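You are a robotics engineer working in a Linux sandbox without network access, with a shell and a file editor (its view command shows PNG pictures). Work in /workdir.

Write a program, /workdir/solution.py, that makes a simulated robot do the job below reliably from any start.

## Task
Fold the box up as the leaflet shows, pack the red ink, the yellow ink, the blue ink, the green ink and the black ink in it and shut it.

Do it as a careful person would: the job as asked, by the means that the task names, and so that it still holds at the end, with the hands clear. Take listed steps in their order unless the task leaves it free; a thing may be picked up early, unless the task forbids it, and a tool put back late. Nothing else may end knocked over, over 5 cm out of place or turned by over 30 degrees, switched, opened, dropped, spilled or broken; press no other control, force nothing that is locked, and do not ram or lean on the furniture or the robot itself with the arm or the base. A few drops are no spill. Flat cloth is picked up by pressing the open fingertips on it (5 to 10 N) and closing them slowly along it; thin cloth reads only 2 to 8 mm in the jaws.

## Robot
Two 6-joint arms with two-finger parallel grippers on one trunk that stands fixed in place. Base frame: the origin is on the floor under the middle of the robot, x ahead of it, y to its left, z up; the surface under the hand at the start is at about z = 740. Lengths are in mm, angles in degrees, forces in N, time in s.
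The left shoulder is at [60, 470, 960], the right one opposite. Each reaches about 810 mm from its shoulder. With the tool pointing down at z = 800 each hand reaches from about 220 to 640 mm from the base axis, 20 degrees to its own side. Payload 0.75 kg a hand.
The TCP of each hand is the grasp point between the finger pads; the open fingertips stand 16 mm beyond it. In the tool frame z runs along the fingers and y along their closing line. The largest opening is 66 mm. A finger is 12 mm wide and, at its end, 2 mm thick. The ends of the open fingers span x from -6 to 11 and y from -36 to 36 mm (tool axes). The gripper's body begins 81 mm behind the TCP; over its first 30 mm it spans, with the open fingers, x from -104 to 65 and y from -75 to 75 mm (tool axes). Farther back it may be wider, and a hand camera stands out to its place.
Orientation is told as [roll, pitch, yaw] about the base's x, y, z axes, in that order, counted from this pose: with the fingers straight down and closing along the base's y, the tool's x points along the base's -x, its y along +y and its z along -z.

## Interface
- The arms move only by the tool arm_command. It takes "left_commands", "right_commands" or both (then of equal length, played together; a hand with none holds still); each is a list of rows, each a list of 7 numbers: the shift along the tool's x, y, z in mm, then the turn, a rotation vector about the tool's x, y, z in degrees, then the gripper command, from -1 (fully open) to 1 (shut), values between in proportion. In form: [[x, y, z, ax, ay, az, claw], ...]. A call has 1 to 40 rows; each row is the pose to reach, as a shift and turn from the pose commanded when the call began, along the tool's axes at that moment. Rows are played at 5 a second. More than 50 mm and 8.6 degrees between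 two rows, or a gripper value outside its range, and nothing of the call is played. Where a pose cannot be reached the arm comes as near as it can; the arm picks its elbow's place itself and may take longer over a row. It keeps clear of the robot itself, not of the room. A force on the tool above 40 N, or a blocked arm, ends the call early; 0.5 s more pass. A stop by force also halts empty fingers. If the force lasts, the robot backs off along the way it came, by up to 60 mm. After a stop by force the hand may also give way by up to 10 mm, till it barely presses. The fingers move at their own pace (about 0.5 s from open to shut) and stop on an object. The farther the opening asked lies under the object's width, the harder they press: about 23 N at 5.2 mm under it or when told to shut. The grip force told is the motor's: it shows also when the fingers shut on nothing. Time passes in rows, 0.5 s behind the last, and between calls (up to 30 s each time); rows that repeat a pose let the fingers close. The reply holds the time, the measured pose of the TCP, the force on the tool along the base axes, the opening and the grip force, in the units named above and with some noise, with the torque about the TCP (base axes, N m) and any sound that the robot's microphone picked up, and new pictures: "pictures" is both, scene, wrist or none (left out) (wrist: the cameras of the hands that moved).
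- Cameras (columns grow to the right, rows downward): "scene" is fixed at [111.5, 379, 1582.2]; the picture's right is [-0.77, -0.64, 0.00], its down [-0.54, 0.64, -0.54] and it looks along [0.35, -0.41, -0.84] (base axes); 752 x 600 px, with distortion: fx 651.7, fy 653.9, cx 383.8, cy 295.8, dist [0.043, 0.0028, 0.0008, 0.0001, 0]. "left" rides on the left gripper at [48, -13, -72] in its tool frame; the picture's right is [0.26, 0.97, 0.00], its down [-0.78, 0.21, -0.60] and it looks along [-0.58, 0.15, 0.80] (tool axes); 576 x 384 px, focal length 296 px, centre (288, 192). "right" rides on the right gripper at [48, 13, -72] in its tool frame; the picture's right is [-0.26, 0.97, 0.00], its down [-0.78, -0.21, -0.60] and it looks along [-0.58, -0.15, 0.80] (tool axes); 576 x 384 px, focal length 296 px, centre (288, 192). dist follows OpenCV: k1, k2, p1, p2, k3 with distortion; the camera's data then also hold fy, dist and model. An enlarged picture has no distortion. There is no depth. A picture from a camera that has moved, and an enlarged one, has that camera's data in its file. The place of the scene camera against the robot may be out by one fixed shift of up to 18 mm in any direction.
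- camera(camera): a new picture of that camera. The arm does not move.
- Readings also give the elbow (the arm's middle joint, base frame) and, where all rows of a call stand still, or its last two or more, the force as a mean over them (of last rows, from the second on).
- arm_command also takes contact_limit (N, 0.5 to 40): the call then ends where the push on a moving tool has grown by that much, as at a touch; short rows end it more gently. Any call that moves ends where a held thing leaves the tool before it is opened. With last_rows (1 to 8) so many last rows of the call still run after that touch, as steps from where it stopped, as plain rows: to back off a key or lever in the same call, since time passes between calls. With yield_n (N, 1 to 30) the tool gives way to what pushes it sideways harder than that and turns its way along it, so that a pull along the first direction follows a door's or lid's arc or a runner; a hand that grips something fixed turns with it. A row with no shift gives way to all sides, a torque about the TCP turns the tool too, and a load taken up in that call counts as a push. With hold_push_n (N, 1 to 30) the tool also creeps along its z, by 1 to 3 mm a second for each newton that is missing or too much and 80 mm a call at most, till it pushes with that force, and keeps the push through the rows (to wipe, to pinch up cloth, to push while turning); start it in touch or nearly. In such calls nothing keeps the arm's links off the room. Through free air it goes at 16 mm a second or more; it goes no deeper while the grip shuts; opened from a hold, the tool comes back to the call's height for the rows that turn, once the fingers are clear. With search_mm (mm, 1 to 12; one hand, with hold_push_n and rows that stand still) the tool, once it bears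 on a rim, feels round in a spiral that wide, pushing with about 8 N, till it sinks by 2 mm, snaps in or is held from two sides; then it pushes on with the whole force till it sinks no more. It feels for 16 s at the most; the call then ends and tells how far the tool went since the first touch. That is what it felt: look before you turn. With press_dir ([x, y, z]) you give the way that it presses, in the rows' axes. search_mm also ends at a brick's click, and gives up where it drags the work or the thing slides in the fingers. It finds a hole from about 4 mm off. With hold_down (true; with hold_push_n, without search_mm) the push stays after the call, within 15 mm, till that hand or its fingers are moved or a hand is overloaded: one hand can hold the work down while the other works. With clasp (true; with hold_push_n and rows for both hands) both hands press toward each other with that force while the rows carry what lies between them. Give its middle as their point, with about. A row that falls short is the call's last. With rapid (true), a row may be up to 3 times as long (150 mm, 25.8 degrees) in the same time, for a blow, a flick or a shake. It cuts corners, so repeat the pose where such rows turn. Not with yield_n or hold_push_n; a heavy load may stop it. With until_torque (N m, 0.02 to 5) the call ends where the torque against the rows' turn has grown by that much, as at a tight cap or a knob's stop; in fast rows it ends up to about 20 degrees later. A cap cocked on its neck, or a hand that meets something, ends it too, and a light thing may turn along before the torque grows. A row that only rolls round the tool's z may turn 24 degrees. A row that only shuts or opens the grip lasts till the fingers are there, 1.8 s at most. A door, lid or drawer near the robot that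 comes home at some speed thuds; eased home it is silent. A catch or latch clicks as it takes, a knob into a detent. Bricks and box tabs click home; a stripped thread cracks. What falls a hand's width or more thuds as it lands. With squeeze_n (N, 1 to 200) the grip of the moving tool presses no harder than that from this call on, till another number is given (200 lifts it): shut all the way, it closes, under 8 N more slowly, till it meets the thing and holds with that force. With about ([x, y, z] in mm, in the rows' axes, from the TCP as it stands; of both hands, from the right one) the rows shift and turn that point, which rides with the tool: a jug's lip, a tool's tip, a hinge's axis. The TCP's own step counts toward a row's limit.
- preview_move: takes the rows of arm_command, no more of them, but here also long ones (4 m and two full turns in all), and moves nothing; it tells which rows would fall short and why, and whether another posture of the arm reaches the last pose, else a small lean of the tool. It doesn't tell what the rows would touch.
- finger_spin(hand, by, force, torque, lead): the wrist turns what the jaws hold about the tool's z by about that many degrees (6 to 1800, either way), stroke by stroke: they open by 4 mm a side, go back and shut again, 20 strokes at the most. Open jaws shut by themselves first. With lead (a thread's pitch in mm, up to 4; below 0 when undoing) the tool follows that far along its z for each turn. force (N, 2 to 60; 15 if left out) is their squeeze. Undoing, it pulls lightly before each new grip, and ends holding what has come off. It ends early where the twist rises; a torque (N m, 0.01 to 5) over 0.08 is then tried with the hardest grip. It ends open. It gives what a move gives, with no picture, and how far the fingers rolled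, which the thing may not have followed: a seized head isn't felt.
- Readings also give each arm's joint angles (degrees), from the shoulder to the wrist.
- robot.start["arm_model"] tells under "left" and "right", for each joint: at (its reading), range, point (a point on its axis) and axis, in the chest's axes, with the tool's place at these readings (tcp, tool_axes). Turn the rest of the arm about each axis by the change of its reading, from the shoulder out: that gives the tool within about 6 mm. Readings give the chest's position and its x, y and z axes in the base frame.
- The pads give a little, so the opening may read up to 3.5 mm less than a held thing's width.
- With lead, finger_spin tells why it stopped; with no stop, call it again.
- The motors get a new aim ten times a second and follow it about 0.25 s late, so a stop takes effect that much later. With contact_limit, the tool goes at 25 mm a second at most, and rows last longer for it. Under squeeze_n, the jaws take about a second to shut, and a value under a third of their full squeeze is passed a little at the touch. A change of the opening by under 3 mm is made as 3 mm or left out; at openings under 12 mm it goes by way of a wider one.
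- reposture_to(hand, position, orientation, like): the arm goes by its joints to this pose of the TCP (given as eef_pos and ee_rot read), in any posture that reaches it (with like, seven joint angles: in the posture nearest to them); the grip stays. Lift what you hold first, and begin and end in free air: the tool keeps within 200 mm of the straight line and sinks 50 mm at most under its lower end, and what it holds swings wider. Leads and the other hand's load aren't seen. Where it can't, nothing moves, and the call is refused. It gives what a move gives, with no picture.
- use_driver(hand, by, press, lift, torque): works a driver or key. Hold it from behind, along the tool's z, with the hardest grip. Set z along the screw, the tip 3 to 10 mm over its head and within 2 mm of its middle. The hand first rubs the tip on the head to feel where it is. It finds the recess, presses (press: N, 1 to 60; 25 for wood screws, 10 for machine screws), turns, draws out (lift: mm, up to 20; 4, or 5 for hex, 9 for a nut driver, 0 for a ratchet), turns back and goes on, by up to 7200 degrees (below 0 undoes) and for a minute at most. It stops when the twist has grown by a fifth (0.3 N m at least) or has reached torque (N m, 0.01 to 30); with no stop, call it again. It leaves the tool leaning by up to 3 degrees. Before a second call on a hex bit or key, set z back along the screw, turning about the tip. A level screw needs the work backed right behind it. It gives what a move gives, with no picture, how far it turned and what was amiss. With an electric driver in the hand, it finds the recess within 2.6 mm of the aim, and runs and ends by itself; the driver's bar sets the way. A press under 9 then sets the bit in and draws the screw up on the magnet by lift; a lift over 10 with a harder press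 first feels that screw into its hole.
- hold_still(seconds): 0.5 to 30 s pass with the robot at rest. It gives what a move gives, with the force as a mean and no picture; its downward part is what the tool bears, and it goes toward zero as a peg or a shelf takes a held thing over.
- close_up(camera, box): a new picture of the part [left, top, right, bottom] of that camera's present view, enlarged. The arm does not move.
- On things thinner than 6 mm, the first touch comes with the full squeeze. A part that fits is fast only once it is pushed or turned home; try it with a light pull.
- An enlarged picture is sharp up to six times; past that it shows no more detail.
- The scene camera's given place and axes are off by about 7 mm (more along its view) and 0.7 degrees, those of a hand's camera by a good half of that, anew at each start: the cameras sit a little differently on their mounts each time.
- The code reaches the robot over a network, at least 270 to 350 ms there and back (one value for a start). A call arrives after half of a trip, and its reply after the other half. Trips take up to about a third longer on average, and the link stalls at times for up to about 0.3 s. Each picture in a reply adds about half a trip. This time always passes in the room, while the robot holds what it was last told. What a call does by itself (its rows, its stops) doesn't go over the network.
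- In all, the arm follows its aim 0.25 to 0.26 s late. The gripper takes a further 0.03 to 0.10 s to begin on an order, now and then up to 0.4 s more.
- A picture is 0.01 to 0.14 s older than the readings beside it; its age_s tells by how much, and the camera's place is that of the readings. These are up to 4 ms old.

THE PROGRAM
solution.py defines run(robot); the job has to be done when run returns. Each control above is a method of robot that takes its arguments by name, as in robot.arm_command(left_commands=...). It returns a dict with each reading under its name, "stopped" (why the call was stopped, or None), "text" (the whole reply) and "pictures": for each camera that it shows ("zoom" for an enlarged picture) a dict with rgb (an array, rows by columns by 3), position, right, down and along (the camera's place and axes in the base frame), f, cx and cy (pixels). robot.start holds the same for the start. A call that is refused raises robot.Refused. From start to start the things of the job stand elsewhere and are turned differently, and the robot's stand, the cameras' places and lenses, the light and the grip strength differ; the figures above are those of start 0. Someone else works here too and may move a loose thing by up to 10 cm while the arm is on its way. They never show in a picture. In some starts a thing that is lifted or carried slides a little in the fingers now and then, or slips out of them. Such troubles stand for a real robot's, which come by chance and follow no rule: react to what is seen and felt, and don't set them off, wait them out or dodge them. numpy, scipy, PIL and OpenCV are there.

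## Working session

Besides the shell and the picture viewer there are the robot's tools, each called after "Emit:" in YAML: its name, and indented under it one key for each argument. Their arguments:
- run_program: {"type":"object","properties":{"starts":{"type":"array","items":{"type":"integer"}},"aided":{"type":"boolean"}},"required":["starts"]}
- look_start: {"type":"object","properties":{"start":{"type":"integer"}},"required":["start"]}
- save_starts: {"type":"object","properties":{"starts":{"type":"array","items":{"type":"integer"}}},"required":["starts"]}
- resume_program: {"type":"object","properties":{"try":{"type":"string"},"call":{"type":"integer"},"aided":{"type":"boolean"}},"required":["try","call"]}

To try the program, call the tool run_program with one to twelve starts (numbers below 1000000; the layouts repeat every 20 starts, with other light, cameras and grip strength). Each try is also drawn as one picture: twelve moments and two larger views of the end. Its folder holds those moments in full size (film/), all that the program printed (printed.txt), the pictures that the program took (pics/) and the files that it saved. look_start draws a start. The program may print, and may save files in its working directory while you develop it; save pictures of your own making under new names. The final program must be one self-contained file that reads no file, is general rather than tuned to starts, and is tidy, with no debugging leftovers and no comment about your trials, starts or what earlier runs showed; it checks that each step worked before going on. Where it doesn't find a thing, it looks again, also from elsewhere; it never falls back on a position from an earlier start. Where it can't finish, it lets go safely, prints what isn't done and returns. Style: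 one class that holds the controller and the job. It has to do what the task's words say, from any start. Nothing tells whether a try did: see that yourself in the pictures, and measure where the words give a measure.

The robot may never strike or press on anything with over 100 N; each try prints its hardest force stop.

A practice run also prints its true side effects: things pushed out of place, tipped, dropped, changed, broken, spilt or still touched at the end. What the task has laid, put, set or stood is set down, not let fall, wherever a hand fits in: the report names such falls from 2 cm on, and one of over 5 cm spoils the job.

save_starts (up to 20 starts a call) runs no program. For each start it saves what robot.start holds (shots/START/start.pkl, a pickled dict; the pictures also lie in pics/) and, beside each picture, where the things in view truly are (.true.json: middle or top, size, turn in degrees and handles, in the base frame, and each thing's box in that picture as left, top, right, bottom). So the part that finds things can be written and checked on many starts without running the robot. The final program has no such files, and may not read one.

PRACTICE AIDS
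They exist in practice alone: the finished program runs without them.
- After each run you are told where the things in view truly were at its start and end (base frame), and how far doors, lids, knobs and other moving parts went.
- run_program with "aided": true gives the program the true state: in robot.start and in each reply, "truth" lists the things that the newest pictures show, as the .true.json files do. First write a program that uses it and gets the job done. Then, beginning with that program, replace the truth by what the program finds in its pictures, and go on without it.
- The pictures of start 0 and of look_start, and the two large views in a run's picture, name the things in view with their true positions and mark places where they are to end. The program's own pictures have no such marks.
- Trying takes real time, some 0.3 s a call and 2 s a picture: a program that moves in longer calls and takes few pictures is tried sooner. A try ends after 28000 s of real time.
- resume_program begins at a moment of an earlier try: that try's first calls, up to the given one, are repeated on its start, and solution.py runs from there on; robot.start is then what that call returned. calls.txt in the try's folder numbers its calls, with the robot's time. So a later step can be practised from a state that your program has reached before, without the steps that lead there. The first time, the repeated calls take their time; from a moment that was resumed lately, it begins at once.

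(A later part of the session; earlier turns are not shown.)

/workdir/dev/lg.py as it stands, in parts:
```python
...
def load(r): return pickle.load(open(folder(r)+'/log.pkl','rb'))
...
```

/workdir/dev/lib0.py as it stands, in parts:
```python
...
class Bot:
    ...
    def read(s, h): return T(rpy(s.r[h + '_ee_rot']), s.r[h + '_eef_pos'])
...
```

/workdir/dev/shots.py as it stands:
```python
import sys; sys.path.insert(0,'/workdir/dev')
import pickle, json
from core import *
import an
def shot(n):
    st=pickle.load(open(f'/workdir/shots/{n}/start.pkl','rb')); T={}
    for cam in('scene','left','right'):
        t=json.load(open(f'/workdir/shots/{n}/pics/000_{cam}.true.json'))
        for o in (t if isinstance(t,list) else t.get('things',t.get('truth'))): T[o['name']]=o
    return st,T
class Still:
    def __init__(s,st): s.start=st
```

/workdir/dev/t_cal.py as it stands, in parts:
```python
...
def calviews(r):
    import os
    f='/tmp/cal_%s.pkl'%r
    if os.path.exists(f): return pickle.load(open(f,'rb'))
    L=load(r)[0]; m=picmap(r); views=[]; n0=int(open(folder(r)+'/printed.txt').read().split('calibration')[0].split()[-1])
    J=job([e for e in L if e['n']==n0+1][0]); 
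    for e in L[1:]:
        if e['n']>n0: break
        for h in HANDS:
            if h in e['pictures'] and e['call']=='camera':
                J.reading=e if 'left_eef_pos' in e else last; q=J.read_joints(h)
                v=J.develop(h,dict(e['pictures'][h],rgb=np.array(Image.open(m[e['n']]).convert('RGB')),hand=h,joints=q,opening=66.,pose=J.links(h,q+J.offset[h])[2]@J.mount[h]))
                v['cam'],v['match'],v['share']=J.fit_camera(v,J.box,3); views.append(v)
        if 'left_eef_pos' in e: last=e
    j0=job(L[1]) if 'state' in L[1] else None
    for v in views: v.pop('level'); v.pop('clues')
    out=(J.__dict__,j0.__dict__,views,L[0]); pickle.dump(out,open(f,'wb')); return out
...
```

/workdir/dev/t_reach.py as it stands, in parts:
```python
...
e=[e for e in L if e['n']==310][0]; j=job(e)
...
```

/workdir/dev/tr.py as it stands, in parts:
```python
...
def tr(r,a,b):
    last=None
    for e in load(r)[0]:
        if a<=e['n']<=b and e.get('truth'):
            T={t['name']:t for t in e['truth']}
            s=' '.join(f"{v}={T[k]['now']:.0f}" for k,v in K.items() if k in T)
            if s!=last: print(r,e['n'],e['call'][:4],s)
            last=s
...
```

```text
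Stopped: could not roll the front wall in till it clicks. Not done: roll the front wall in till it clicks; raise the back wall; fold the near wing in; fold the far wing in; fold the flap; pack the red ink; pack the yellow ink; pack the blue ink; pack the green ink; pack the black ink; shut the lid.
END t1660 854

start 30: the program ran to its end; ended at 1275 s after 652 calls; force stops 0; side effects: none; picture: runs/053_start30/film.png
truly, at the start (base frame, mm): box middle [437.0, -61.0, 741.0], turned 175.0 degrees; red ink middle [583.0, 153.0, 750.0], turned -115.0 degrees; box inside top [437.0, -63.0, 743.0], turned 175.0 degrees; yellow ink middle [396.0, 236.0, 750.0], turned -108.0 degrees; blue ink middle [318.0, 212.0, 750.0], turned 33.0 degrees; green ink middle [345.0, 116.0, 750.0], turned 12.0 degrees; black ink middle [516.0, 154.0, 750.0], turned 85.0 degrees; box right side middle [322.0, -51.0, 741.0], turned to 0.0 degrees (shut 90.0, open 0.0); box right back ear middle [313.0, -145.0, 741.0], turned to 0.0 degrees (shut 90.0, open 0.0); box back wall middle [428.0, -157.0, 741.0], turned to -0.0 degrees (shut 90.0, open 0.0); box right front ear middle [331.0, 46.0, 741.0], turned to -0.0 degrees (shut 90.0, open 0.0); box front wall middle [446.0, 34.0, 741.0], turned to -0.0 degrees (shut 90.0, open 0.0); box right lid wing middle [315.0, -240.0, 741.0], turned to 0.0 degrees (shut 90.0, open 0.0); box wall top middle [448.0, 62.0, 741.0], turned to -0.0 degrees (shut 90.0, open 0.0); box lid middle [420.0, -247.0, 741.0], turned to -0.0 degrees (shut 90.0, open 0.0); box inner wall middle [451.0, 88.0, 741.0], turned to 0.0 degrees (shut 90.0, open 0.0)
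truly, at the end (base frame, mm): box middle [369.0, -77.0, 741.0], turned -180.0 degrees; box inside top [369.0, -79.0, 743.0], turned -180.0 degrees; box back wall middle [369.0, -150.0, 766.0], turned to 87.5 degrees (shut 90.0, open 0.0); box right back ear middle [305.0, -146.0, 766.0], turned to 89.5 degrees (shut 90.0, open 0.0); box left back ear middle [434.0, -146.0, 766.0], turned to 89.5 degrees (shut 90.0, open 0.0); box lid middle [369.0, -84.0, 787.0], turned to 94.4 degrees (shut 90.0, open 0.0); box right lid wing middle [282.0, -82.0, 769.0], turned to 87.8 degrees (shut 90.0, open 0.0); box right side middle [278.0, -78.0, 766.0], turned to 89.5 degrees (shut 90.0, open 0.0); box left lid wing middle [457.0, -82.0, 769.0], turned to 88.3 degrees (shut 90.0, open 0.0); box left side middle [461.0, -77.0, 766.0], turned to 89.5 degrees (shut 90.0, open 0.0)
truly, parts that move: box right side turns from 90 (shut) to 0 (open) degrees: 0 at the start, 0 to 135.3 on the way, 89.5 at the end; box right back ear turns from 90 (shut) to 0 (open) degrees: 0 at the start, -1.9 to 141.8 on the way, 89.5 at the end; box back wall turns from 90 (shut) to 0 (open) degrees: -0 at the start, -0.7 to 90.5 on the way, 87.5 at the end; box right front ear turns from 90 (shut) to 0 (open) degrees: -0 at the start, -1.9 to 140.7 on the way, 89.6 at the end; box front wall turns from 90 (shut) to 0 (open) degrees: -0 at the start, -0.2 to 97.6 on the way, 89.5 at the end; box right lid wing turns from 90 (shut) to 0 (open) degrees: 0 at the start, -0.1 to 144.3 on the way, 87.8 at the end; box wall top turns from 90 (shut) to 0 (open) degrees: -0 at the start, -1.3 to 86.1 on the way, 78.2 at the end; box lid turns from 90 (shut) to 0 (open) degrees: -0 at the start, -9.9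 to 94.4 on the way, 94.4 at the end
0 0 0)  | bw=27
   499 carry red left 8.2 [578.6 155.  746.8] [ 324.5 -106.8  749.8] [ 0.3 -0.2 -0.9]
   503 inks red[580 155]e2
   505 took [-210 -235    5] F [ 2 -1  4]  d(-0 -0 -0) op40/24
   516 inks red[ 320 -111]e1
   519 see q0.90 (366 -78 180)  e(0 0 0)  | 
   519 packed red 5.897554647128111
== 519 t1038 pack the yellow ink
   519 carry yellow left 7.6 [391.3 236.7 746.8] [ 408.2 -106.2  749.8] [ 0.2 -0.5 -0.9]
   524 inks yellow[393 235]e1 blue[314 211]e2 black[514 155]e1
   526 took [ -27 -314    8] F [ 3 -2  3]  d(-0 -0 -0) op40/24
   537 inks yellow[ 409 -107]e1
   540 see q0.95 (366 -78 180)  e(0 -0 0)  | 
   540 packed yellow 1.3905187692391003
== 540 t1075 pack the blue ink
   540 carry blue left 8.7 [313.9 210.8 746.8] [323.3 -51.5 749.8] [ 0. -0. -1.]
   545 inks blue[314 212]e2 black[513 156]e2
   547 took [  52 -289    8] F [-2  3  9]  d(-0 0 -0) op40/24
   558 inks red[ 320 -111]e1 blue[323 -51]e1
   561 see q0.91 (366 -77 180)  e(0 -1 0)  | 
   561 packed blue 0.4819031921402552
== 561 t1109 pack the green ink
   561 carry green right 5.4 [325.3 118.4 746.8] [408.1 -50.8 749.8] [ 0.1  0.3 -0.9]
   567 inks green[327 119]e1
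   569 took [  39 -196    4] F [3 7 2]  d(-0 1 -0) op41/24
   580 inks green[409 -49]e2 black[514 157]e3
   583 see q0.96 (366 -78 180)  e(-0 -0 0)  | 
   583 packed green 2.6717356265917553
== 583 t1150 pack the black ink
   583 carry black left 1.1 [514.4 157.1 746.8] [367.2 -78.9 749.8] [ 0.3 -0.2 -0.9]
   589 inks black[513 156]e2
   591 took [-147 -233    7] F [ 5 -3  4]  d(0 0 -0) op40/25
   602 inks yellow[ 409 -106]e1 green[409 -49]e1 black[366 -77]e1
   605 see q0.97 (366 -78 180)  e(0 -0 0)  | 
   605 packed black 1.773538576051743
== 605 t1189 shut the lid
   614 see q0.94 (366 -77 180)  e(0 -1 0)  | 
   617 up [ 1 88 99] F [7 5 3] bw=88 lid=7 d(-0 1 -0) op60/0
   618 ajar [ 1 53 53] F [7 4 7] lid=60 fbe=90 d(-0 1 -0) op64/2
   622 see q0.92 (367 -79 180)  e(-1 1 0)  | nbe=90
   623 at flap [ -1 -71  99] F [ 6 -8  3]  d(1 -1 -0) op50/0
   624 bent [ -1 -50  77] F [  5 -10   5] flap=120 d(1 -1 -0) op50/0
   625 tuck 70 [  0 -51  69] F [-1  1  4] lid=68 d(1 -1 -0) op50/0
   626 tuck 79 [  1 -55  56] F [-1  0  3] lid=80 flap=115 d(-0 -1 -0) op50/0
   627 off [   1 -102   86] F [-6  6 -8] flap=92 d(-0 -1 -0) op50/0
   631 see q0.93 (367 -78 181) flap:98 e(-0 -0 1) flap+5 | 
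   632 down [ 1 52 29] F [4 1 9] lid=92 flap=87 d(0 -1 -1) op64/2
   640 see q0.92 (367 -78 181) lid:96 e(0 1 1) fbe-11 | 
END t1275 652

start 33: the program ran to its end; ended at 1321 s after 667 calls; force stops 0; side effects: none; picture: runs/053_start33/film.png
truly, at the start (base frame, mm): box middle [318.0, -250.0, 741.0], turned -177.0 degrees; red ink middle [367.0, -19.0, 750.0], turned -31.0 degrees; box inside top [318.0, -252.0, 743.0], turned -177.0 degrees; yellow ink middle [461.0, -28.0, 750.0], turned -13.0 degrees; blue ink middle [462.0, 100.0, 750.0], turned -64.0 degrees; green ink middle [601.0, -33.0, 750.0], turned -180.0 degrees; black ink middle [347.0, 57.0, 750.0], turned 3.0 degrees; box left side middle [433.0, -243.0, 741.0], turned to 0.0 degrees (shut 90.0, open 0.0); box back wall middle [323.0, -345.0, 741.0], turned to -0.0 degrees (shut 90.0, open 0.0); box front wall middle [312.0, -154.0, 741.0], turned to -0.0 degrees (shut 90.0, open 0.0); box wall top middle [311.0, -127.0, 741.0], turned to -0.0 degrees (shut 90.0, open 0.0); box left back ear middle [438.0, -338.0, 741.0], turned to 0.0 degrees (shut 90.0, open 0.0); box left front ear middle [427.0, -146.0, 741.0], turned to -0.0 degrees (shut 90.0, open 0.0); box right side middle [202.0, -257.0, 741.0], turned to 0.0 degrees (shut 90.0, open 0.0); box inner wall middle [309.0, -100.0, 741.0], turned to 0.0 degrees (shut 90.0, open 0.0); box right back ear middle [208.0, -352.0, 741.0], turned to 0.0 degrees (shut 90.0, open 0.0)
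truly, at the end (base frame, mm): box middle [362.0, -72.0, 741.0], turned -175.0 degrees; box inside top [362.0, -74.0, 743.0], turned -175.0 degrees; box right back ear middle [303.0, -146.0, 766.0], turned to 89.4 degrees (shut 90.0, open 0.0); box back wall middle [368.0, -144.0, 766.0], turned to 87.5 degrees (shut 90.0, open 0.0); box leaflet middle [658.0, -295.0, 873.0], turned -85.0 degrees; box lid middle [363.0, -79.0, 787.0], turned to 94.5 degrees (shut 90.0, open 0.0); box right lid wing middle [275.0, -84.0, 769.0], turned to 87.8 degrees (shut 90.0, open 0.0); box right side middle [271.0, -80.0, 766.0], turned to 89.7 degrees (shut 90.0, open 0.0); box left lid wing middle [449.0, -69.0, 769.0], turned to 89.1 degrees (shut 90.0, open 0.0)
truly, parts that move: box left side turns from 90 (shut) to 0 (open) degrees: 0 at the start, 0 to 137.7 on the way, 89.7 at the end; box back wall turns from 90 (shut) to 0 (open) degrees: -0 at the start, -0.7 to 90.5 on the way, 87.5 at the end; box front wall turns from 90 (shut) to 0 (open) degrees: -0 at the start, -0.1 to 95.8 on the way, 89.5 at the end; box wall top turns from 90 (shut) to 0 (open) degrees: -0 at the start, -0.5 to 97.8 on the way, 81.5 at the end; box left back ear turns from 90 (shut) to 0 (open) degrees: 0 at the start, -6.6 to 141.8 on the way, 89.4 at the end; box left front ear turns from 90 (shut) to 0 (open) degrees: -0 at the start, -6.6 to 141.8 on the way, 89.6 at the end; box right side turns from 90 (shut) to 0 (open) degrees: 0 at the start, 0 to 135.1 on the way, 89.7 at the end; box inner wall turns from 90 (shut) to 0 (open) degrees: 0 at the start, -0.5 to 108.4 on the way, 97.5 at the end
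  6] F [ 9 -9  2]  d(1 0 1) op41/33
   518 inks yellow[ 406 -109]e3
   521 see q0.91 (365 -77 181)  e(-1 -4 -0) bw-5 | 
   521 packed yellow 3.9905777702020577
== 521 t1062 pack the blue ink
   521 carry blue left 8.6 [461.8  99.8 747.1] [322.8 -51.5 750.1] [ 0. -0. -1.]
   526 inks blue[461  98]e5 green[601 -38]e7
   528 took [-101 -176    8] F [-3  2  7]  d(1 4 0) op41/33
   539 inks red[ 325 -104]e1 blue[324 -50]e2
   542 see q0.87 (366 -81 180)  e(-1 -1 -1)  | 
   542 packed blue 4.594068727853289
== 542 t1095 pack the green ink
   548 inks green[598 -36]e4
   551 drawn [-198  -53   26] F [-3 -2 -4]  d(10 -2 5) op0/22
   556 inks green[569 -21]e4
   556 carry green right 3.1 [569.5 -21.1 747.1] [407.9 -54.1 750.1] [ 0.5  0.2 -0.9]
   561 inks green[568 -21]e3
   563 took [-219  -38    6] F [1 1 4]  d(10 -2 5) op41/33
   574 inks yellow[ 398 -101]e2 green[407 -54]e2
   577 see q0.91 (355 -76 185)  e(0 -2 -0)  | 
   577 packed green 14.297242490742583
== 577 t1159 pack the green ink
   577 carry green right 2.1 [407.1 -54.2 750.1] [395.  -46.7 750.1] [ 0.2  0.3 -0.9]
   582 inks yellow[ 398 -102]e1 green[407 -55]e2 black[344  58]e2
   584 took [-55 -20  10] F [1 1 6]  d(-0 2 0) op41/33
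   595 inks green[396 -49]e2
   598 see q0.92 (356 -74 185)  e(-1 -4 -0)  | 
   598 packed green 4.442240453933639
== 598 t1192 pack the black ink
   598 carry black right 1.6 [343.5  57.5 747.1] [354.8 -73.  750.1] [ 0.1  0.2 -1. ]
   603 inks black[344  57]e3
   605 took [  -2 -136    6] F [-2 -3  6]  d(1 4 0) op40/32
   616 inks red[ 317 -103]e1 yellow[ 397 -102]e1 green[396 -49]e1 black[355 -73]e2
   619 see q0.89 (355 -74 184)  e(-0 -4 -1) bw-5 | 
   619 packed black 1.6970680807562943
== 619 t1225 shut the lid
   629 see q0.85 (357 -75 185)  e(-2 -3 -0)  | 
   632 up [-2 84 99] F [6 4 4] bw=90 lid=6 d(2 3 0) op60/0
   633 ajar [-2 53 53] F [6 4 6] fbe=90 lid=60 d(1 1 0) op63/1
   637 see q0.88 (357 -75 185)  e(-2 -1 -0)  | 
   638 at flap [ -3 -70  99] F [ 5 -8  3] nbe=90 d(2 1 0) op50/0
   639 bent [ -3 -53  80] F [  5 -11   4] lid=63 flap=117 d(2 1 0) op50/0
   640 tuck 70 [ -2 -53  70] F [-1 -1  3] lid=68 d(2 1 0) op50/0
   641 tuck 79 [ -3 -57  56] F [-1  0  3] bw=88 lid=79 d(2 1 0) op50/0
   642 off [  -3 -103   87] F [-5  7 -6] flap=93 d(2 -0 0) op50/0
   646 VISION q0.79 (358 -72 184) flap:113 e(-2 -3 -1) bw+5 flap+20 | 
   647 down [-2 48 28] F [ 5  5 10] lid=94 flap=86 d(2 3 1) op64/3
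   655 see q0.89 (357 -70 185) lid:94 e(-0 -3 -0) nbe-11 | 
END t1321 667

start 35: the program ran to its end; ended at 1376 s after 709 calls; force stops 0; side effects: none; picture: runs/053_start35/film.png
truly, at the start (base frame, mm): box middle [321.0, -247.0, 741.0], turned -179.0 degrees; red ink middle [316.0, -28.0, 750.0], turned 17.0 degrees; box inside top [321.0, -249.0, 743.0], turned -179.0 degrees; yellow ink middle [436.0, -38.0, 750.0], turned 168.0 degrees; blue ink middle [494.0, 78.0, 750.0], turned 151.0 degrees; green ink middle [304.0, 57.0, 750.0], turned -156.0 degrees; black ink middle [544.0, -52.0, 750.0], turned 92.0 degrees; box left back ear middle [438.0, -341.0, 741.0], turned to 0.0 degrees (shut 90.0, open 0.0); box leaflet middle [653.0, -307.0, 873.0], turned -91.0 degrees; box left lid wing middle [429.0, -435.0, 741.0], turned to 0.0 degrees (shut 90.0, open 0.0); box left side middle [437.0, -246.0, 741.0], turned to 0.0 degrees (shut 90.0, open 0.0); box back wall middle [322.0, -343.0, 741.0], turned to -0.0 degrees (shut 90.0, open 0.0); box lid middle [323.0, -433.0, 741.0], turned to -0.0 degrees (shut 90.0, open 0.0); box inner wall middle [319.0, -97.0, 741.0], turned to 0.0 degrees (shut 90.0, open 0.0); box left front ear middle [435.0, -148.0, 741.0], turned to -0.0 degrees (shut 90.0, open 0.0); box lid flap middle [324.0, -519.0, 741.0], turned to 0.0 degrees (shut 90.0, open 0.0)
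truly, at the end (base frame, mm): box middle [363.0, -71.0, 741.0], turned -179.0 degrees; box inside top [363.0, -73.0, 743.0], turned -179.0 degrees; box back wall middle [363.0, -144.0, 766.0], turned to 87.5 degrees (shut 90.0, open 0.0); box right back ear middle [299.0, -140.0, 766.0], turned to 89.4 degrees (shut 90.0, open 0.0); box leaflet middle [657.0, -305.0, 873.0], turned -90.0 degrees; box lid middle [363.0, -78.0, 786.0], turned to 95.1 degrees (shut 90.0, open 0.0); box right lid wing middle [275.0, -77.0, 768.0], turned to 87.8 degrees (shut 90.0, open 0.0); box right side middle [271.0, -72.0, 766.0], turned to 89.7 degrees (shut 90.0, open 0.0); box left lid wing middle [450.0, -75.0, 768.0], turned to 88.3 degrees (shut 90.0, open 0.0)
truly, parts that move: box left back ear turns from 90 (shut) to 0 (open) degrees: 0 at the start, -6.9 to 142.7 on the way, 89.4 at the end; box left lid wing turns from 90 (shut) to 0 (open) degrees: 0 at the start, 0 to 147.9 on the way, 88.3 at the end; box left side turns from 90 (shut) to 0 (open) degrees: 0 at the start, 0 to 137.9 on the way, 89.7 at the end; box back wall turns from 90 (shut) to 0 (open) degrees: -0 at the start, -0.7 to 90.5 on the way, 87.5 at the end; box lid turns from 90 (shut) to 0 (open) degrees: -0 at the start, -8.3 to 95.1 on the way, 95.1 at the end; box inner wall turns from 90 (shut) to 0 (open) degrees: 0 at the start, -1 to 111.3 on the way, 102.5 at the end; box left front ear turns from 90 (shut) to 0 (open) degrees: -0 at the start, -7 to 142.8 on the way, 89.6 at the end; box lid flap turns from 90 (shut) to 0 (open) degrees: 0 at the start, -30 to 123.8 on the way, 84.7 at the end
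] F [ 2 -4  4]  d(-0 1 -1) op41/23
   561 inks red[ 323 -106]e2
   564 see q0.95 (366 -79 181)  e(0 -1 1)  | 
   564 packed red 1.8628662482063352
== 564 t1118 pack the yellow ink
   564 carry yellow left 7.8 [436.6 106.1 747.2] [ 408.2 -106.6  750.2] [ 0.2 -0.4 -0.9]
   569 inks yellow[436 103]e4 blue[504  71]e6 black[615 -31]e11
   571 took [ -71 -182    6] F [ 5 -3  4]  d(-0 1 -1) op41/23
   582 inks yellow[ 408 -104]e3
   585 see q0.97 (365 -78 181)  e(1 -2 1)  | 
   585 packed yellow 1.3197068240330339
== 585 t1152 pack the blue ink
   585 carry blue left 6.4 [504.1  70.9 747.2] [322.4 -52.2 750.2] [ 0.1 -0.1 -1. ]
   590 inks blue[501  73]e3 black[611 -28]e6
   592 took [-136 -154    6] F [ 9 -7  4]  d(-1 2 -1) op41/23
   603 inks red[ 323 -105]e1 blue[321 -52]e1
   606 see q0.94 (366 -78 181)  e(0 -1 1)  | 
   606 packed blue 1.8160867974942136
== 606 t1184 pack the green ink
   606 carry green right 6.2 [308.1  55.1 747.2] [407.6 -51.5 750.2] [ 0.  0. -1.]
   612 inks green[313  55]e4
   614 took [  52 -134    5] F [-3 -7  6]  d(-0 1 -1) op41/24
   625 inks blue[323 -51]e2 green[409 -51]e2
   628 see q0.96 (366 -77 181)  e(-1 -2 1)  | 
   628 packed green 1.1920790375488404
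== 628 t1226 pack the black ink
   632 inks black[611 -27]e6
   635 drawn [-195  -84   27] F [-4 -6 -5]  d(1 2 -1) op0/19
   640 inks black[562   5]e6
   640 carry black left -0.0 [562.2   5.  747.2] [367.4 -78.1 750.2] [ 0.4 -0.3 -0.9]
   646 inks black[561   4]e5
   648 took [-196  -81    7] F [ 8 -7  4]  d(1 2 -1) op41/23
   659 inks red[ 323 -108]e3 yellow[ 409 -103]e4 blue[323 -51]e2 green[410 -50]e4 black[365 -80]e2
   662 see q0.97 (365 -78 181)  e(1 -2 1)  | 
   662 packed black 1.7016956963495626
== 662 t1289 shut the lid
   671 see q0.94 (366 -77 181)  e(0 -3 1)  | 
   674 up [ -3  83 100] F [8 4 4] bw=90 lid=7 d(-0 3 -1) op60/0
   675 ajar [-1 52 53] F [6 4 6] fbe=90 lid=62 d(-0 1 -1) op63/1
   679 see q0.87 (367 -78 181)  e(-1 0 -0)  | nbe=90
   680 at flap [ -1 -72  93] F [ 6 -6  5]  d(1 -0 0) op50/0
   681 bent [  0 -53  74] F [ 5 -9  5] lid=64 flap=118 d(1 -0 0) op50/0
   682 tuck 70 [ -1 -52  68] F [ 0 -2  3] lid=70 d(1 -0 0) op50/0
   683 tuck 79 [  0 -56  56] F [-1  0  3] bw=86 lid=80 flap=114 d(-0 -0 0) op50/0
   684 off [   1 -104   88] F [-6  6 -6] flap=92 d(-0 -0 -1) op50/0
   688 see q0.92 (367 -76 181) flap:91 e(-1 -0 -0)  | 
   689 down [ 0 51 28] F [6 5 9] lid=94 flap=86 d(1 0 0) op64/3
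   697 see q0.90 (367 -73 181) lid:98 e(1 -1 -0)  | 
END t1375 709

start 36: the program ran to its end; ended at 1452 s after 708 calls; force stops 1, the hardest at 40 N; side effects: none; picture: runs/053_start36/film.png
truly, at the start (base frame, mm): box middle [379.0, -236.0, 741.0], turned -158.0 degrees; red ink middle [466.0, 114.0, 750.0], turned -22.0 degrees; box inside top [379.0, -237.0, 743.0], turned -158.0 degrees; yellow ink middle [533.0, 114.0, 750.0], turned 91.0 degrees; blue ink middle [560.0, -121.0, 750.0], turned 26.0 degrees; green ink middle [424.0, -9.0, 750.0], turned 82.0 degrees; black ink middle [349.0, 106.0, 750.0], turned 144.0 degrees; box front wall middle [343.0, -147.0, 741.0], turned to -0.0 degrees (shut 90.0, open 0.0); box wall top middle [333.0, -121.0, 741.0], turned to -0.0 degrees (shut 90.0, open 0.0); box inner wall middle [323.0, -96.0, 741.0], turned to 0.0 degrees (shut 90.0, open 0.0); box right side middle [271.0, -278.0, 741.0], turned to 0.0 degrees (shut 90.0, open 0.0); box right front ear middle [235.0, -188.0, 741.0], turned to -0.0 degrees (shut 90.0, open 0.0); box back wall middle [414.0, -325.0, 741.0], turned to -0.0 degrees (shut 90.0, open 0.0); box left side middle [486.0, -193.0, 741.0], turned to 0.0 degrees (shut 90.0, open 0.0); box left front ear middle [450.0, -102.0, 741.0], turned to -0.0 degrees (shut 90.0, open 0.0); box right back ear middle [307.0, -367.0, 741.0], turned to 0.0 degrees (shut 90.0, open 0.0)
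truly, at the end (base frame, mm): box middle [360.0, -83.0, 741.0], turned 179.0 degrees; box inside top [360.0, -85.0, 743.0], turned 179.0 degrees; box back wall middle [359.0, -156.0, 766.0], turned to 87.5 degrees (shut 90.0, open 0.0); box right back ear middle [294.0, -151.0, 766.0], turned to 89.6 degrees (shut 90.0, open 0.0); box lid middle [360.0, -90.0, 786.0], turned to 95.2 degrees (shut 90.0, open 0.0); box right lid wing middle [272.0, -87.0, 768.0], turned to 87.8 degrees (shut 90.0, open 0.0); box right side middle [268.0, -82.0, 766.0], turned to 89.7 degrees (shut 90.0, open 0.0); box left lid wing middle [447.0, -89.0, 768.0], turned to 88.3 degrees (shut 90.0, open 0.0)
truly, parts that move: box front wall turns from 90 (shut) to 0 (open) degrees: -0 at the start, -0.1 to 102.3 on the way, 89.5 at the end; box wall top turns from 90 (shut) to 0 (open) degrees: -0 at the start, -0.7 to 97.6 on the way, 80.4 at the end; box inner wall turns from 90 (shut) to 0 (open) degrees: 0 at the start, -0.5 to 108.9 on the way, 98.6 at the end; box right side turns from 90 (shut) to 0 (open) degrees: 0 at the start, 0 to 138.4 on the way, 89.7 at the end; box right front ear turns from 90 (shut) to 0 (open) degrees: -0 at the start, -8.1 to 145.2 on the way, 89.6 at the end; box back wall turns from 90 (shut) to 0 (open) degrees: -0 at the start, -0.7 to 90.5 on the way, 87.5 at the end; box left side turns from 90 (shut) to 0 (open) degrees: 0 at the start, 0 to 137.4 on the way, 89.7 at the end; box left front ear turns from 90 (shut) to 0 (open) degrees: -0 at the start, -6.1 to 144.3 on the way, 89.6 at the end
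  -1]e3 green[430  51]e4 black[355 113]e4
== 562 t1180 pack the yellow ink
   562 carry yellow left 7.8 [541.3 120.1 746.9] [ 408.  -106.5  749.9] [ 0.4 -0.3 -0.9]
   567 inks 
   568 inks red[ 322 -104]e2 yellow[452 162]e5 blue[567  -1]e3 green[430  52]e4 black[355 113]e4
   573 inks red[ 321 -107]e5 yellow[452 161]e5 blue[567  -2]e3 green[430  52]e4 black[355 113]e4
   575 carry yellow left 7.8 [451.7 161.  746.9] [ 408.  -106.5  749.9] [ 0.3 -0.4 -0.9]
   580 inks yellow[454 160]e3 blue[572  -6]e4
   582 took [ -82 -240    6] F [ 5 -2  4]  d(-2 1 -1) op41/29
   593 inks yellow[ 408 -105]e1
   596 see q0.98 (366 -78 180)  e(3 -1 1)  | 
   596 packed yellow 1.1172777615521456
== 596 t1242 pack the blue ink
   596 carry blue right -1.4 [572.1  -6.1 746.9] [323.3 -52.2 749.9] [ 0.4  0.4 -0.8]
   602 inks blue[570   0]e3
   604 took [-199  -83    7] F [7 7 4]  d(-3 1 -1) op41/29
   615 inks blue[324 -52]e2
   618 see q0.95 (366 -77 180)  e(3 -3 1)  | 
   618 packed blue 1.7855487167957023
== 618 t1287 pack the green ink
   618 carry green right 5.4 [430.3  51.9 746.9] [408.4 -50.2 749.9] [ 0.1  0.3 -0.9]
   623 inks green[431  52]e3 black[355 113]e4
   625 took [ -59 -134    6] F [2 4 5]  d(-3 3 -1) op40/29
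   636 inks green[409 -51]e2
   639 see q0.97 (366 -77 180)  e(3 -3 1)  | 
   639 packed green 0.8007039091038177
== 639 t1320 pack the black ink
   639 carry black left 0.6 [354.8 112.7 746.9] [367.  -77.8 749.9] [ 0.2 -0.3 -0.9]
   645 inks black[356 111]e3
   647 took [  17 -191    5] F [ 2 -2  1]  d(-3 3 -1) op41/29
   658 inks yellow[ 407 -104]e1 green[409 -51]e1 black[367 -77]e1
   661 see q0.98 (366 -77 180)  e(2 -2 1)  | 
   661 packed black 1.9093010081973105
== 661 t1360 shut the lid
   670 see q0.94 (366 -77 180)  e(2 -2 1)  | 
   673 up [ 1 87 99] F [8 5 5] bw=89 lid=7 d(-2 1 -1) op60/0
   674 ajar [ 1 53 53] F [5 5 7] nbe=90 lid=60 fbe=90 d(-2 1 -1) op63/1
   678 see q0.85 (367 -79 180)  e(1 1 1)  | 
   679 at flap [  2 -71  98] F [ 6 -7  4]  d(-1 -1 -1) op50/0
   680 bent [  3 -51  77] F [  6 -11   4] lid=63 flap=119 d(-2 -1 -1) op50/0
   681 tuck 70 [  2 -51  69] F [-2  1  3] lid=67 flap=122 d(-2 -1 -1) op50/0
   682 tuck 79 [  2 -55  55] F [-2  0  3] lid=80 flap=116 d(-2 -1 -1) op50/0
   683 off [   3 -103   88] F [-7  7 -5] flap=93 d(-2 -1 -1) op50/0
   687 see q0.87 (367 -77 180) flap:87 e(1 -0 1) flap-6 | 
   688 down [ 1 51 29] F [4 4 9] lid=94 flap=86 d(-1 0 -1) op64/2
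   696 see q0.87 (366 -76 180) lid:94 e(4 -1 1)  | 
END t1452 708

start 37: the program ran to its end; ended at 2490 s after 1387 calls; force stops 1, the hardest at 40 N; side effects: none; picture: runs/053_start37/film.png
truly, at the start (base frame, mm): box middle [410.0, -250.0, 741.0], turned 166.0 degrees; red ink middle [515.0, 45.0, 750.0], turned -5.0 degrees; box inside top [409.0, -251.0, 743.0], turned 166.0 degrees; yellow ink middle [382.0, 56.0, 750.0], turned -14.0 degrees; blue ink middle [594.0, -146.0, 750.0], turned -88.0 degrees; green ink middle [302.0, -16.0, 750.0], turned 153.0 degrees; black ink middle [537.0, -29.0, 750.0], turned -56.0 degrees; box right front ear middle [321.0, -128.0, 741.0], turned to -0.0 degrees (shut 90.0, open 0.0); box inner wall middle [446.0, -104.0, 741.0], turned to 0.0 degrees (shut 90.0, open 0.0); box left back ear middle [499.0, -370.0, 741.0], turned to 0.0 degrees (shut 90.0, open 0.0); box left lid wing middle [467.0, -459.0, 741.0], turned to 0.0 degrees (shut 90.0, open 0.0); box wall top middle [439.0, -130.0, 741.0], turned to -0.0 degrees (shut 90.0, open 0.0); box back wall middle [387.0, -343.0, 741.0], turned to -0.0 degrees (shut 90.0, open 0.0); box lid middle [365.0, -431.0, 741.0], turned to -0.0 degrees (shut 90.0, open 0.0); box front wall middle [433.0, -157.0, 741.0], turned to -0.0 degrees (shut 90.0, open 0.0); box left side middle [522.0, -277.0, 741.0], turned to 0.0 degrees (shut 90.0, open 0.0)
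truly, at the end (base frame, mm): box middle [375.0, -65.0, 741.0], turned -178.0 degrees; box back wall middle [377.0, -138.0, 766.0], turned to 86.1 degrees (shut 90.0, open 0.0); box right back ear middle [312.0, -135.0, 766.0], turned to 89.3 degrees (shut 90.0, open 0.0); box lid middle [376.0, -75.0, 805.0], turned to 80.2 degrees (shut 90.0, open 0.0); box right lid wing middle [288.0, -71.0, 788.0], turned to 87.2 degrees (shut 90.0, open 0.0); box right side middle [283.0, -68.0, 766.0], turned to 88.8 degrees (shut 90.0, open 0.0); box left lid wing middle [463.0, -66.0, 788.0], turned to 87.2 degrees (shut 90.0, open 0.0); box leaflet middle [734.0, -310.0, 873.0], turned -90.0 degrees
truly, parts that move: box right front ear turns from 90 (shut) to 0 (open) degrees: -0 at the start, -23.3 to 144.9 on the way, 89.6 at the end; box inner wall turns from 90 (shut) to 0 (open) degrees: 0 at the start, -0.9 to 108.9 on the way, 97.2 at the end; box left back ear turns from 90 (shut) to 0 (open) degrees: 0 at the start, -5 to 141.5 on the way, 89.3 at the end; box left lid wing turns from 90 (shut) to 0 (open) degrees: 0 at the start, -0.2 to 146.4 on the way, 87.2 at the end; box wall top turns from 90 (shut) to 0 (open) degrees: -0 at the start, -1.2 to 97.5 on the way, 81.8 at the end; box back wall turns from 90 (shut) to 0 (open) degrees: -0 at the start, -0.7 to 90.5 on the way, 86.1 at the end; box lid turns from 90 (shut) to 0 (open) degrees: -0 at the start, -11.4 to 82 on the way, 80.2 at the end; box front wall turns from 90 (shut) to 0 (open) degrees: -0 at the start, -0.1 to 102 on the way, 89.4 at the end
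245 t2251 find the box again
   1263 see q0.85 (394 -45 183) bw:50 lid:48 flap:56 nbe:86 nW:87 fbe:86 fW:87 e(-2 0 -0) flap+6 | fbe=86 bw=51 lid=49 flap=50 nbe=86
   1265 inks red[351 -74]e2 yellow[436 -71]e2 blue[351 -17]e2 green[436 -13]e3 black[393 -44]e2
== 1265 t2287 shut the lid
   1271 see q0.87 (394 -44 183)  e(-2 -1 -0)  | 
   1276 see q0.90 (394 -46 183)  e(-1 1 -0)  | 
   1280 see q0.91 (373 -75 181)  e(-1 -0 -0)  | 
   1294 see q0.89 (370 -75 180)  e(-2 -3 -1)  | 
   1297 up [-2 66 52] F [7 6 5] fbe=89 bw=87 lid=55 nbe=89 d(2 2 1) op36/0
   1298 ajar [-1 53 51] F [6 4 6] lid=70 d(2 1 1) op63/1
   1302 see q0.85 (371 -76 180)  e(-2 0 -1)  | 
   1303 at flap [ -2 -79  95] F [ 5 -7  3]  d(2 -0 1) op50/0
   1304 bent [ -3 -53  67] F [ 5 -9  4] flap=113 d(2 -0 1) op50/0
   1305 tuck 70 [ -3 -53  66] F [ 5 -8  4] lid=73 d(2 1 1) op50/0
   1306 tuck 79 [ -1 -57  56] F [-1  0  3] lid=80 d(1 1 1) op50/0
   1307 off [  -3 -106   88] F [-5  7 -8] flap=92 d(1 1 1) op50/0
   1311 VISION q0.88 (372 -76 181) flap:34 e(-2 0 -0) flap-58 | 
   1316 VISION q0.84 (371 -76 181) lid:77 flap:74 e(-1 -0 -0) flap-18 | 
   1321 lifted [ -2 -58 110] F [ 0  0 -6]  d(1 0 0) 
   1329 VISION q0.85 (371 -76 181) lid:82 flap:39 e(-2 -0 -0) flap-53 | 
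   1330 at flap [ -3 -86  63] F [ 5 -6  4]  d(2 0 0) op50/0
   1331 bent [ -1 -53  59] F [ 6 -6  4] bw=83 lid=66 flap=62 d(2 1 0) op50/0
   1332 tuck 70 [ -1 -53  53] F [  6 -12   2]  d(1 -1 0) op50/0
   1333 tuck 79 [ -1 -54  52] F [-5  3  2]  d(-1 -2 0) op50/0
   1334 off [  0 -99  87] F [-7  6 -7] lid=78 flap=45 d(-1 -6 0) op50/0
   1338 see q0.81 (374 -69 181) flap:38 e(-2 -1 0) flap-7 | 
   1343 VISION q0.87 (374 -69 181) lid:68 flap:9 e(-2 0 0) flap-36 | lid=67
   1344 at flap [ -1 -76 106] F [ 5 -5  4] flap=50 d(2 -0 -0) op50/0
   1345 bent [ -1 -51  77] F [ 5 -9  4] flap=109 d(2 -0 1) op50/0
   1346 tuck 70 [ -3 -53  70] F [-1 -1  4] lid=72 flap=112 d(2 1 1) op50/0
   1347 tuck 79 [ -3 -57  55] F [ 0 -1  2] bw=86 lid=79 d(2 1 1) op50/0
   1348 off [  -3 -105   87] F [-6  6 -6] flap=92 d(2 1 1) op50/0
   1352 VISION q0.88 (375 -69 181) flap:40 e(-2 0 -1) flap-52 | 
   1357 VISION q0.85 (374 -69 181) lid:77 flap:78 e(-2 -1 -1) flap-15 | 
Trying to shut the lid: the flap does not go in
== 1357 t2431 find the box again
   1375 VISION q0.82 (374 -69 181) bw:86 lid:80 flap:102 nbe:78 nW:104 fbe:78 fW:87 e(-2 0 -1) fbe-12 flap+9 nW+17 nbe-11 | 
   1377 inks 
Stopped: could not shut the lid. Not done: shut the lid.
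END t2490 1387

start 39: the program ran to its end; ended at 1596 s after 821 calls; force stops 2, the hardest at 45 N; side effects: none; picture: runs/053_start39/film.png
truly, at the start (base frame, mm): box middle [395.0, -249.0, 741.0], turned 148.0 degrees; red ink middle [504.0, 146.0, 750.0], turned -26.0 degrees; box inside top [394.0, -250.0, 743.0], turned 148.0 degrees; yellow ink middle [341.0, 79.0, 750.0], turned -69.0 degrees; blue ink middle [448.0, 7.0, 750.0], turned 58.0 degrees; green ink middle [300.0, 179.0, 750.0], turned -94.0 degrees; black ink middle [524.0, -29.0, 750.0], turned -118.0 degrees; box right front ear middle [347.0, -105.0, 741.0], turned to -0.0 degrees (shut 90.0, open 0.0); box right side middle [296.0, -188.0, 741.0], turned to 0.0 degrees (shut 90.0, open 0.0); box front wall middle [445.0, -167.0, 741.0], turned to -0.0 degrees (shut 90.0, open 0.0); box wall top middle [459.0, -144.0, 741.0], turned to -0.0 degrees (shut 90.0, open 0.0); box inner wall middle [473.0, -121.0, 741.0], turned to -0.0 degrees (shut 90.0, open 0.0); box right back ear middle [246.0, -269.0, 741.0], turned to 0.0 degrees (shut 90.0, open 0.0); box back wall middle [344.0, -330.0, 741.0], turned to -0.0 degrees (shut 90.0, open 0.0); box left front ear middle [544.0, -226.0, 741.0], turned to -0.0 degrees (shut 90.0, open 0.0); box left side middle [493.0, -309.0, 741.0], turned to 0.0 degrees (shut 90.0, open 0.0)
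truly, at the end (base frame, mm): box middle [365.0, -75.0, 741.0], turned -180.0 degrees; box inside top [365.0, -77.0, 743.0], turned -180.0 degrees; box back wall middle [366.0, -148.0, 766.0], turned to 87.5 degrees (shut 90.0, open 0.0); box right back ear middle [301.0, -144.0, 766.0], turned to 89.4 degrees (shut 90.0, open 0.0); box lid middle [365.0, -82.0, 787.0], turned to 94.9 degrees (shut 90.0, open 0.0); box right lid wing middle [278.0, -80.0, 768.0], turned to 87.8 degrees (shut 90.0, open 0.0); box right side middle [274.0, -76.0, 766.0], turned to 89.7 degrees (shut 90.0, open 0.0); box left lid wing middle [453.0, -79.0, 768.0], turned to 88.7 degrees (shut 90.0, open 0.0)
truly, parts that move: box right front ear turns from 90 (shut) to 0 (open) degrees: -0 at the start, -32.5 to 142.4 on the way, 89.6 at the end; box right side turns from 90 (shut) to 0 (open) degrees: 0 at the start, 0 to 137.6 on the way, 89.7 at the end; box front wall turns from 90 (shut) to 0 (open) degrees: -0 at the start, -2.1 to 93.9 on the way, 89.5 at the end; box wall top turns from 90 (shut) to 0 (open) degrees: -0 at the start, -0.5 to 97.5 on the way, 81.5 at the end; box inner wall turns from 90 (shut) to 0 (open) degrees: -0 at the start, -0.4 to 109 on the way, 97.5 at the end; box right back ear turns from 90 (shut) to 0 (open) degrees: 0 at the start, -6.4 to 144.5 on the way, 89.4 at the end; box back wall turns from 90 (shut) to 0 (open) degrees: -0 at the start, -0.7 to 90.5 on the way, 87.5 at the end; box left front ear turns from 90 (shut) to 0 (open) degrees: -0 at the start, -7.8 to 145.6 on the way, 89.6 at the end
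146.7 746.7] [ 324.7 -106.1  749.7] [ 0.3 -0.2 -0.9]
   672 inks red[507 146]e0 blue[442  52]e0
   674 took [-140 -226    5] F [ 4 -4  4] lid=6 d(-0 2 -0) op40/33
   685 inks red[ 325 -106]e1
   688 see q0.95 (367 -80 180)  e(-0 -0 0)  | 
   688 packed red 2.7711180595037255
== 688 t1357 pack the yellow ink
   688 carry yellow left 7.8 [345.4  80.7 746.7] [ 409.6 -108.1  749.7] [ 0.1 -0.5 -0.9]
   693 inks red[ 324 -106]e1 yellow[345  79]e1
   695 took [  21 -159    6] F [ 4 -5  4]  d(0 0 -0) op41/33
   706 inks yellow[ 408 -109]e2 black[563   7]e3
   709 see q0.96 (367 -79 180)  e(0 -1 0)  | 
   709 packed yellow 2.306222493516314
== 709 t1392 pack the blue ink
   709 carry blue left 6.7 [442.1  51.6 746.7] [324.2 -52.7 749.7] [ 0.1 -0.1 -1. ]
   714 inks blue[442  51]e1 black[561   6]e1
   716 took [ -76 -132    5] F [-1  1  5]  d(-0 1 -0) op41/33
   727 inks red[ 324 -106]e1 blue[323 -53]e1
   730 see q0.93 (367 -80 180)  e(-0 -1 0)  | 
   730 packed blue 1.5366267854860993
== 730 t1424 pack the green ink
   730 carry green right 0.2 [303.9 181.4 746.7] [409.3 -53.1 749.7] [ 0.2  0.5 -0.8]
   736 inks green[310 184]e9
   738 took [  55 -265    6] F [ 7 18  4]  d(0 1 -0) op41/33
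   749 inks yellow[ 410 -106]e5 blue[326 -49]e4 green[412 -54]e5
   752 see q0.90 (367 -78 180)  e(-0 -2 0)  | 
   752 packed green 3.385199012321142
== 752 t1468 pack the black ink
   752 carry black left -0.1 [561.    5.9 746.7] [368.3 -79.4 749.7] [ 0.4 -0.3 -0.9]
   758 inks black[561   6]e1
   760 took [-196  -88    4] F [ 15 -14   3]  d(0 2 -0) op41/33
   771 inks yellow[ 408 -109]e2 green[410 -57]e2 black[369 -81]e1
   774 see q0.96 (367 -79 180)  e(-0 -1 0)  | 
   774 packed black 2.9333416083089836
== 774 t1508 shut the lid
   783 see q0.94 (367 -78 180)  e(0 -2 0)  | 
   786 up [-1 85 98] F [7 5 3] bw=83 lid=17 d(-0 1 -0) op60/0
   787 ajar [-1 52 52] F [7 5 6] bw=90 lid=63 fbe=90 d(-0 1 -0) op64/1
   791 see q0.86 (369 -79 180)  e(-2 -0 0)  | nbe=90
   792 at flap [ -1 -74  89] F [ 6 -7  4]  d(2 0 -0) op50/0
   793 bent [ -1 -53  71] F [  6 -10   4] lid=66 flap=119 d(2 0 -0) op50/0
   794 tuck 70 [ -2 -54  66] F [ 5 -8  3] bw=86 lid=75 d(2 0 -0) op50/0
   795 tuck 79 [ -2 -57  54] F [-2 -2  3] lid=83 d(2 0 -0) op50/0
   796 off [  -1 -103   87] F [-7  8 -5] flap=92 d(1 -1 -0) op50/0
   800 see q0.94 (369 -77 180) flap:92 e(-1 -1 0)  | 
   801 down [-1 49 29] F [ 5  5 12] lid=94 flap=85 d(1 1 -0) op64/3
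   809 see q0.93 (368 -74 181) lid:99 e(-1 -1 1)  | 
END t1596 821
```

```bash
cd /workdir/dev; cat > rolls.py <<'E'
from lg import *
import glob,re,sys
K={'box front wall':'fw','box wall top':'wt','box inner wall':'iw','box right side':'ns','box left side':'fs','box right front ear':'nfe'}
for d in sorted(glob.glob(f'/workdir/runs/{sys.argv[1]}_*')):
    t=open(d+'/printed.txt').read()
    if 'roll the front' not in t: continue
    r=d.split('/')[-1]; r=f"{int(r[:3])}_{r.split('start')[1]}"
    L=load(r)[0]; byn={e['n']:e for e in L}
    t=t[t.index('roll the front'):]
    print(r); first=True
    for m in list(re.finditer(r'(\d+) (bent|rolled|pinched) (\[.*?\]) F (\[.*?\]).*(op\d+)',t))[:int(sys.argv[2])]:
        n=int(m[1]); e=byn[n]; T={x['name']:x for x in e.get('truth') or []}
        if first:
            first=False;T0={x['name']:x for x in byn[n-1].get('truth') or []}; print('   before',' '.join(f"{v}={T0[k]['now']:.0f}" for k,v in K.items() if k in T0))
        print('  ',m[2],m[3],m[4],m[5],' '.join(f"{v}={T[k]['now']:.0f}" for k,v in K.items() if k in T))
E
python rolls.py 053 3
```

```text
53_21
   before fw=43 wt=11 iw=6 ns=79 fs=82 nfe=84
   bent [ 50 -66  48] [  7 -16  15] op41 fw=95 wt=56 iw=16 ns=78 fs=78 nfe=120
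   rolled [ 50 -70  23] [ 6 -8  8] op41 fw=88 wt=98 iw=53 ns=90 fs=91 nfe=90
   pinched [ 48 -67   9] [ 0 -2 -4] op8 fw=90 wt=70 iw=110 ns=88 nfe=90
53_23
   before fw=47 wt=8 iw=3 ns=80 fs=81 nfe=83
   bent [ 46 -68  49] [ 5 -9 11] op42 fw=102 wt=48 iw=12 ns=73 fs=70 nfe=146
   rolled [ 46 -60  56] [ 12 -18  29] op39 fw=98 wt=54 iw=14 ns=74 fs=75 nfe=129
   bent [ 47 -69  50] [ 10 -23  16] op41 fw=95 wt=56 iw=11 ns=78 fs=78 nfe=121
53_24
   before fw=44 wt=10 iw=6 ns=80 fs=80 nfe=82
   bent [ 52 -67  48] [  8 -18  15] op41 fw=95 wt=55 iw=16 ns=79 fs=78 nfe=116
   rolled [ 50 -72  22] [ 6 -7  7] op40 fw=88 wt=98 iw=54 ns=90 fs=90 nfe=90
   pinched [ 48 -68  10] [-1  1 -2] op8 fw=90 wt=70 iw=110 ns=88 nfe=90
53_25
   before fw=44 wt=12 iw=6 ns=78 fs=81 nfe=83
   bent [ 48 -69  48] [  6 -14  15] op41 fw=97 wt=55 iw=15 ns=76 fs=76 nfe=130
   rolled [ 47 -63  52] [ 12 -19  27] op42 fw=92 wt=43 iw=47 ns=82 fs=82 nfe=106
   bent [ 49 -66  46] [ 2 -6  8] op44 fw=84 wt=53 iw=43 ns=82 fs=82 nfe=96
53_27
   before fw=49 wt=1 iw=1 ns=79 fs=81 nfe=84
   bent [ 48 -63  49] [ 3 -8 12] op41 fw=104 wt=41 iw=10 ns=70 fs=70 nfe=148
   rolled [ 48 -56  53] [ 7 -6 27] op40 fw=102 wt=56 iw=11 ns=72 fs=72 nfe=143
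   bent [ 50 -64  49] [ 5 -9 12] op41 fw=98 wt=57 iw=8 ns=74 fs=74 nfe=129
53_29
   before fw=44 wt=12 iw=7 ns=76 fs=81 nfe=82
   bent [ 51 -65  50] [ 10 -18  14] op40 fw=96 wt=50 iw=18 ns=77 fs=76 nfe=119
   rolled [ 51 -60  51] [ 11 -16  25] op39 fw=92 wt=39 iw=52 ns=81 fs=81 nfe=105
   bent [ 52 -62  49] [ 5 -8  8] op42 fw=88 wt=44 iw=44 ns=80 fs=81 nfe=101
53_30
   before fw=46 wt=6 iw=4 ns=79 fs=81 nfe=82
   bent [ 49 -64  49] [  7 -14  13] op40 fw=97 wt=55 iw=13 ns=76 fs=76 nfe=132
   rolled [ 49 -62  37] [ 6 -6 15] op42 fw=88 wt=86 iw=31 ns=89 fs=92 nfe=91
   bent [ 50 -59  59] [  7 -11  18] op42 fw=83 wt=52 iw=24 ns=80 fs=81 nfe=91
53_33
   before fw=45 wt=10 iw=5 ns=79 fs=81 nfe=83
   bent [ 47 -68  49] [  8 -20  15] op41 fw=95 wt=56 iw=14 ns=78 fs=78 nfe=119
   rolled [ 47 -73  23] [  6 -10   6] op41 fw=88 wt=98 iw=54 ns=90 fs=90 nfe=90
   pinched [ 45 -69  13] [ 2 -7 -4] op9 fw=90 wt=72 iw=108 ns=88 nfe=90
53_35
   before fw=50 wt=1 iw=1 ns=80 fs=81 nfe=83
   bent [ 47 -66  49] [ 4 -9 11] op41 fw=104 wt=43 iw=10 ns=70 fs=70 nfe=149
   rolled [ 48 -58  56] [ 11 -14  27] op40 fw=101 wt=54 iw=11 ns=71 fs=72 nfe=136
   bent [ 49 -66  48] [  5 -12  13] op43 fw=99 wt=57 iw=8 ns=74 fs=74 nfe=135
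53_36
   before fw=48 wt=5 iw=2 ns=81 fs=81 nfe=83
   bent [ 50 -64  48] [  5 -11  11] op41 fw=101 wt=52 iw=10 ns=74 fs=70 nfe=145
   bent [ 52 -67  49] [ 11 -24  18] op41 fw=95 wt=60 iw=10 ns=79 fs=79 nfe=122
   rolled [ 51 -71  21] [ 6 -9  5] op40 fw=89 wt=98 iw=58 ns=90 fs=90 nfe=90
53_37
   before fw=50 wt=2 iw=1 ns=78 fs=81 nfe=84
   bent [ 48 -64  49] [ 4 -7  9] op42 fw=102 wt=48 iw=11 ns=72 fs=70 nfe=145
   bent [ 48 -69  49] [  8 -17  14] op42 fw=94 wt=60 iw=10 ns=80 fs=80 nfe=113
   rolled [ 47 -73  22] [ 5 -7  7] op41 fw=88 wt=98 iw=53 ns=90 fs=90 nfe=90
53_39
   before fw=43 wt=11 iw=7 ns=81 fs=82 nfe=83
   bent [ 49 -68  49] [ 10 -23  19] op40 fw=94 wt=55 iw=18 ns=80 fs=80 nfe=111
   rolled [ 49 -71  22] [ 5 -9  6] op41 fw=89 wt=98 iw=56 ns=90 fs=90 nfe=90
   pinched [ 46 -69  10] [ 0  0 -5] op8 fw=90 wt=71 iw=109 ns=88 nfe=90
```

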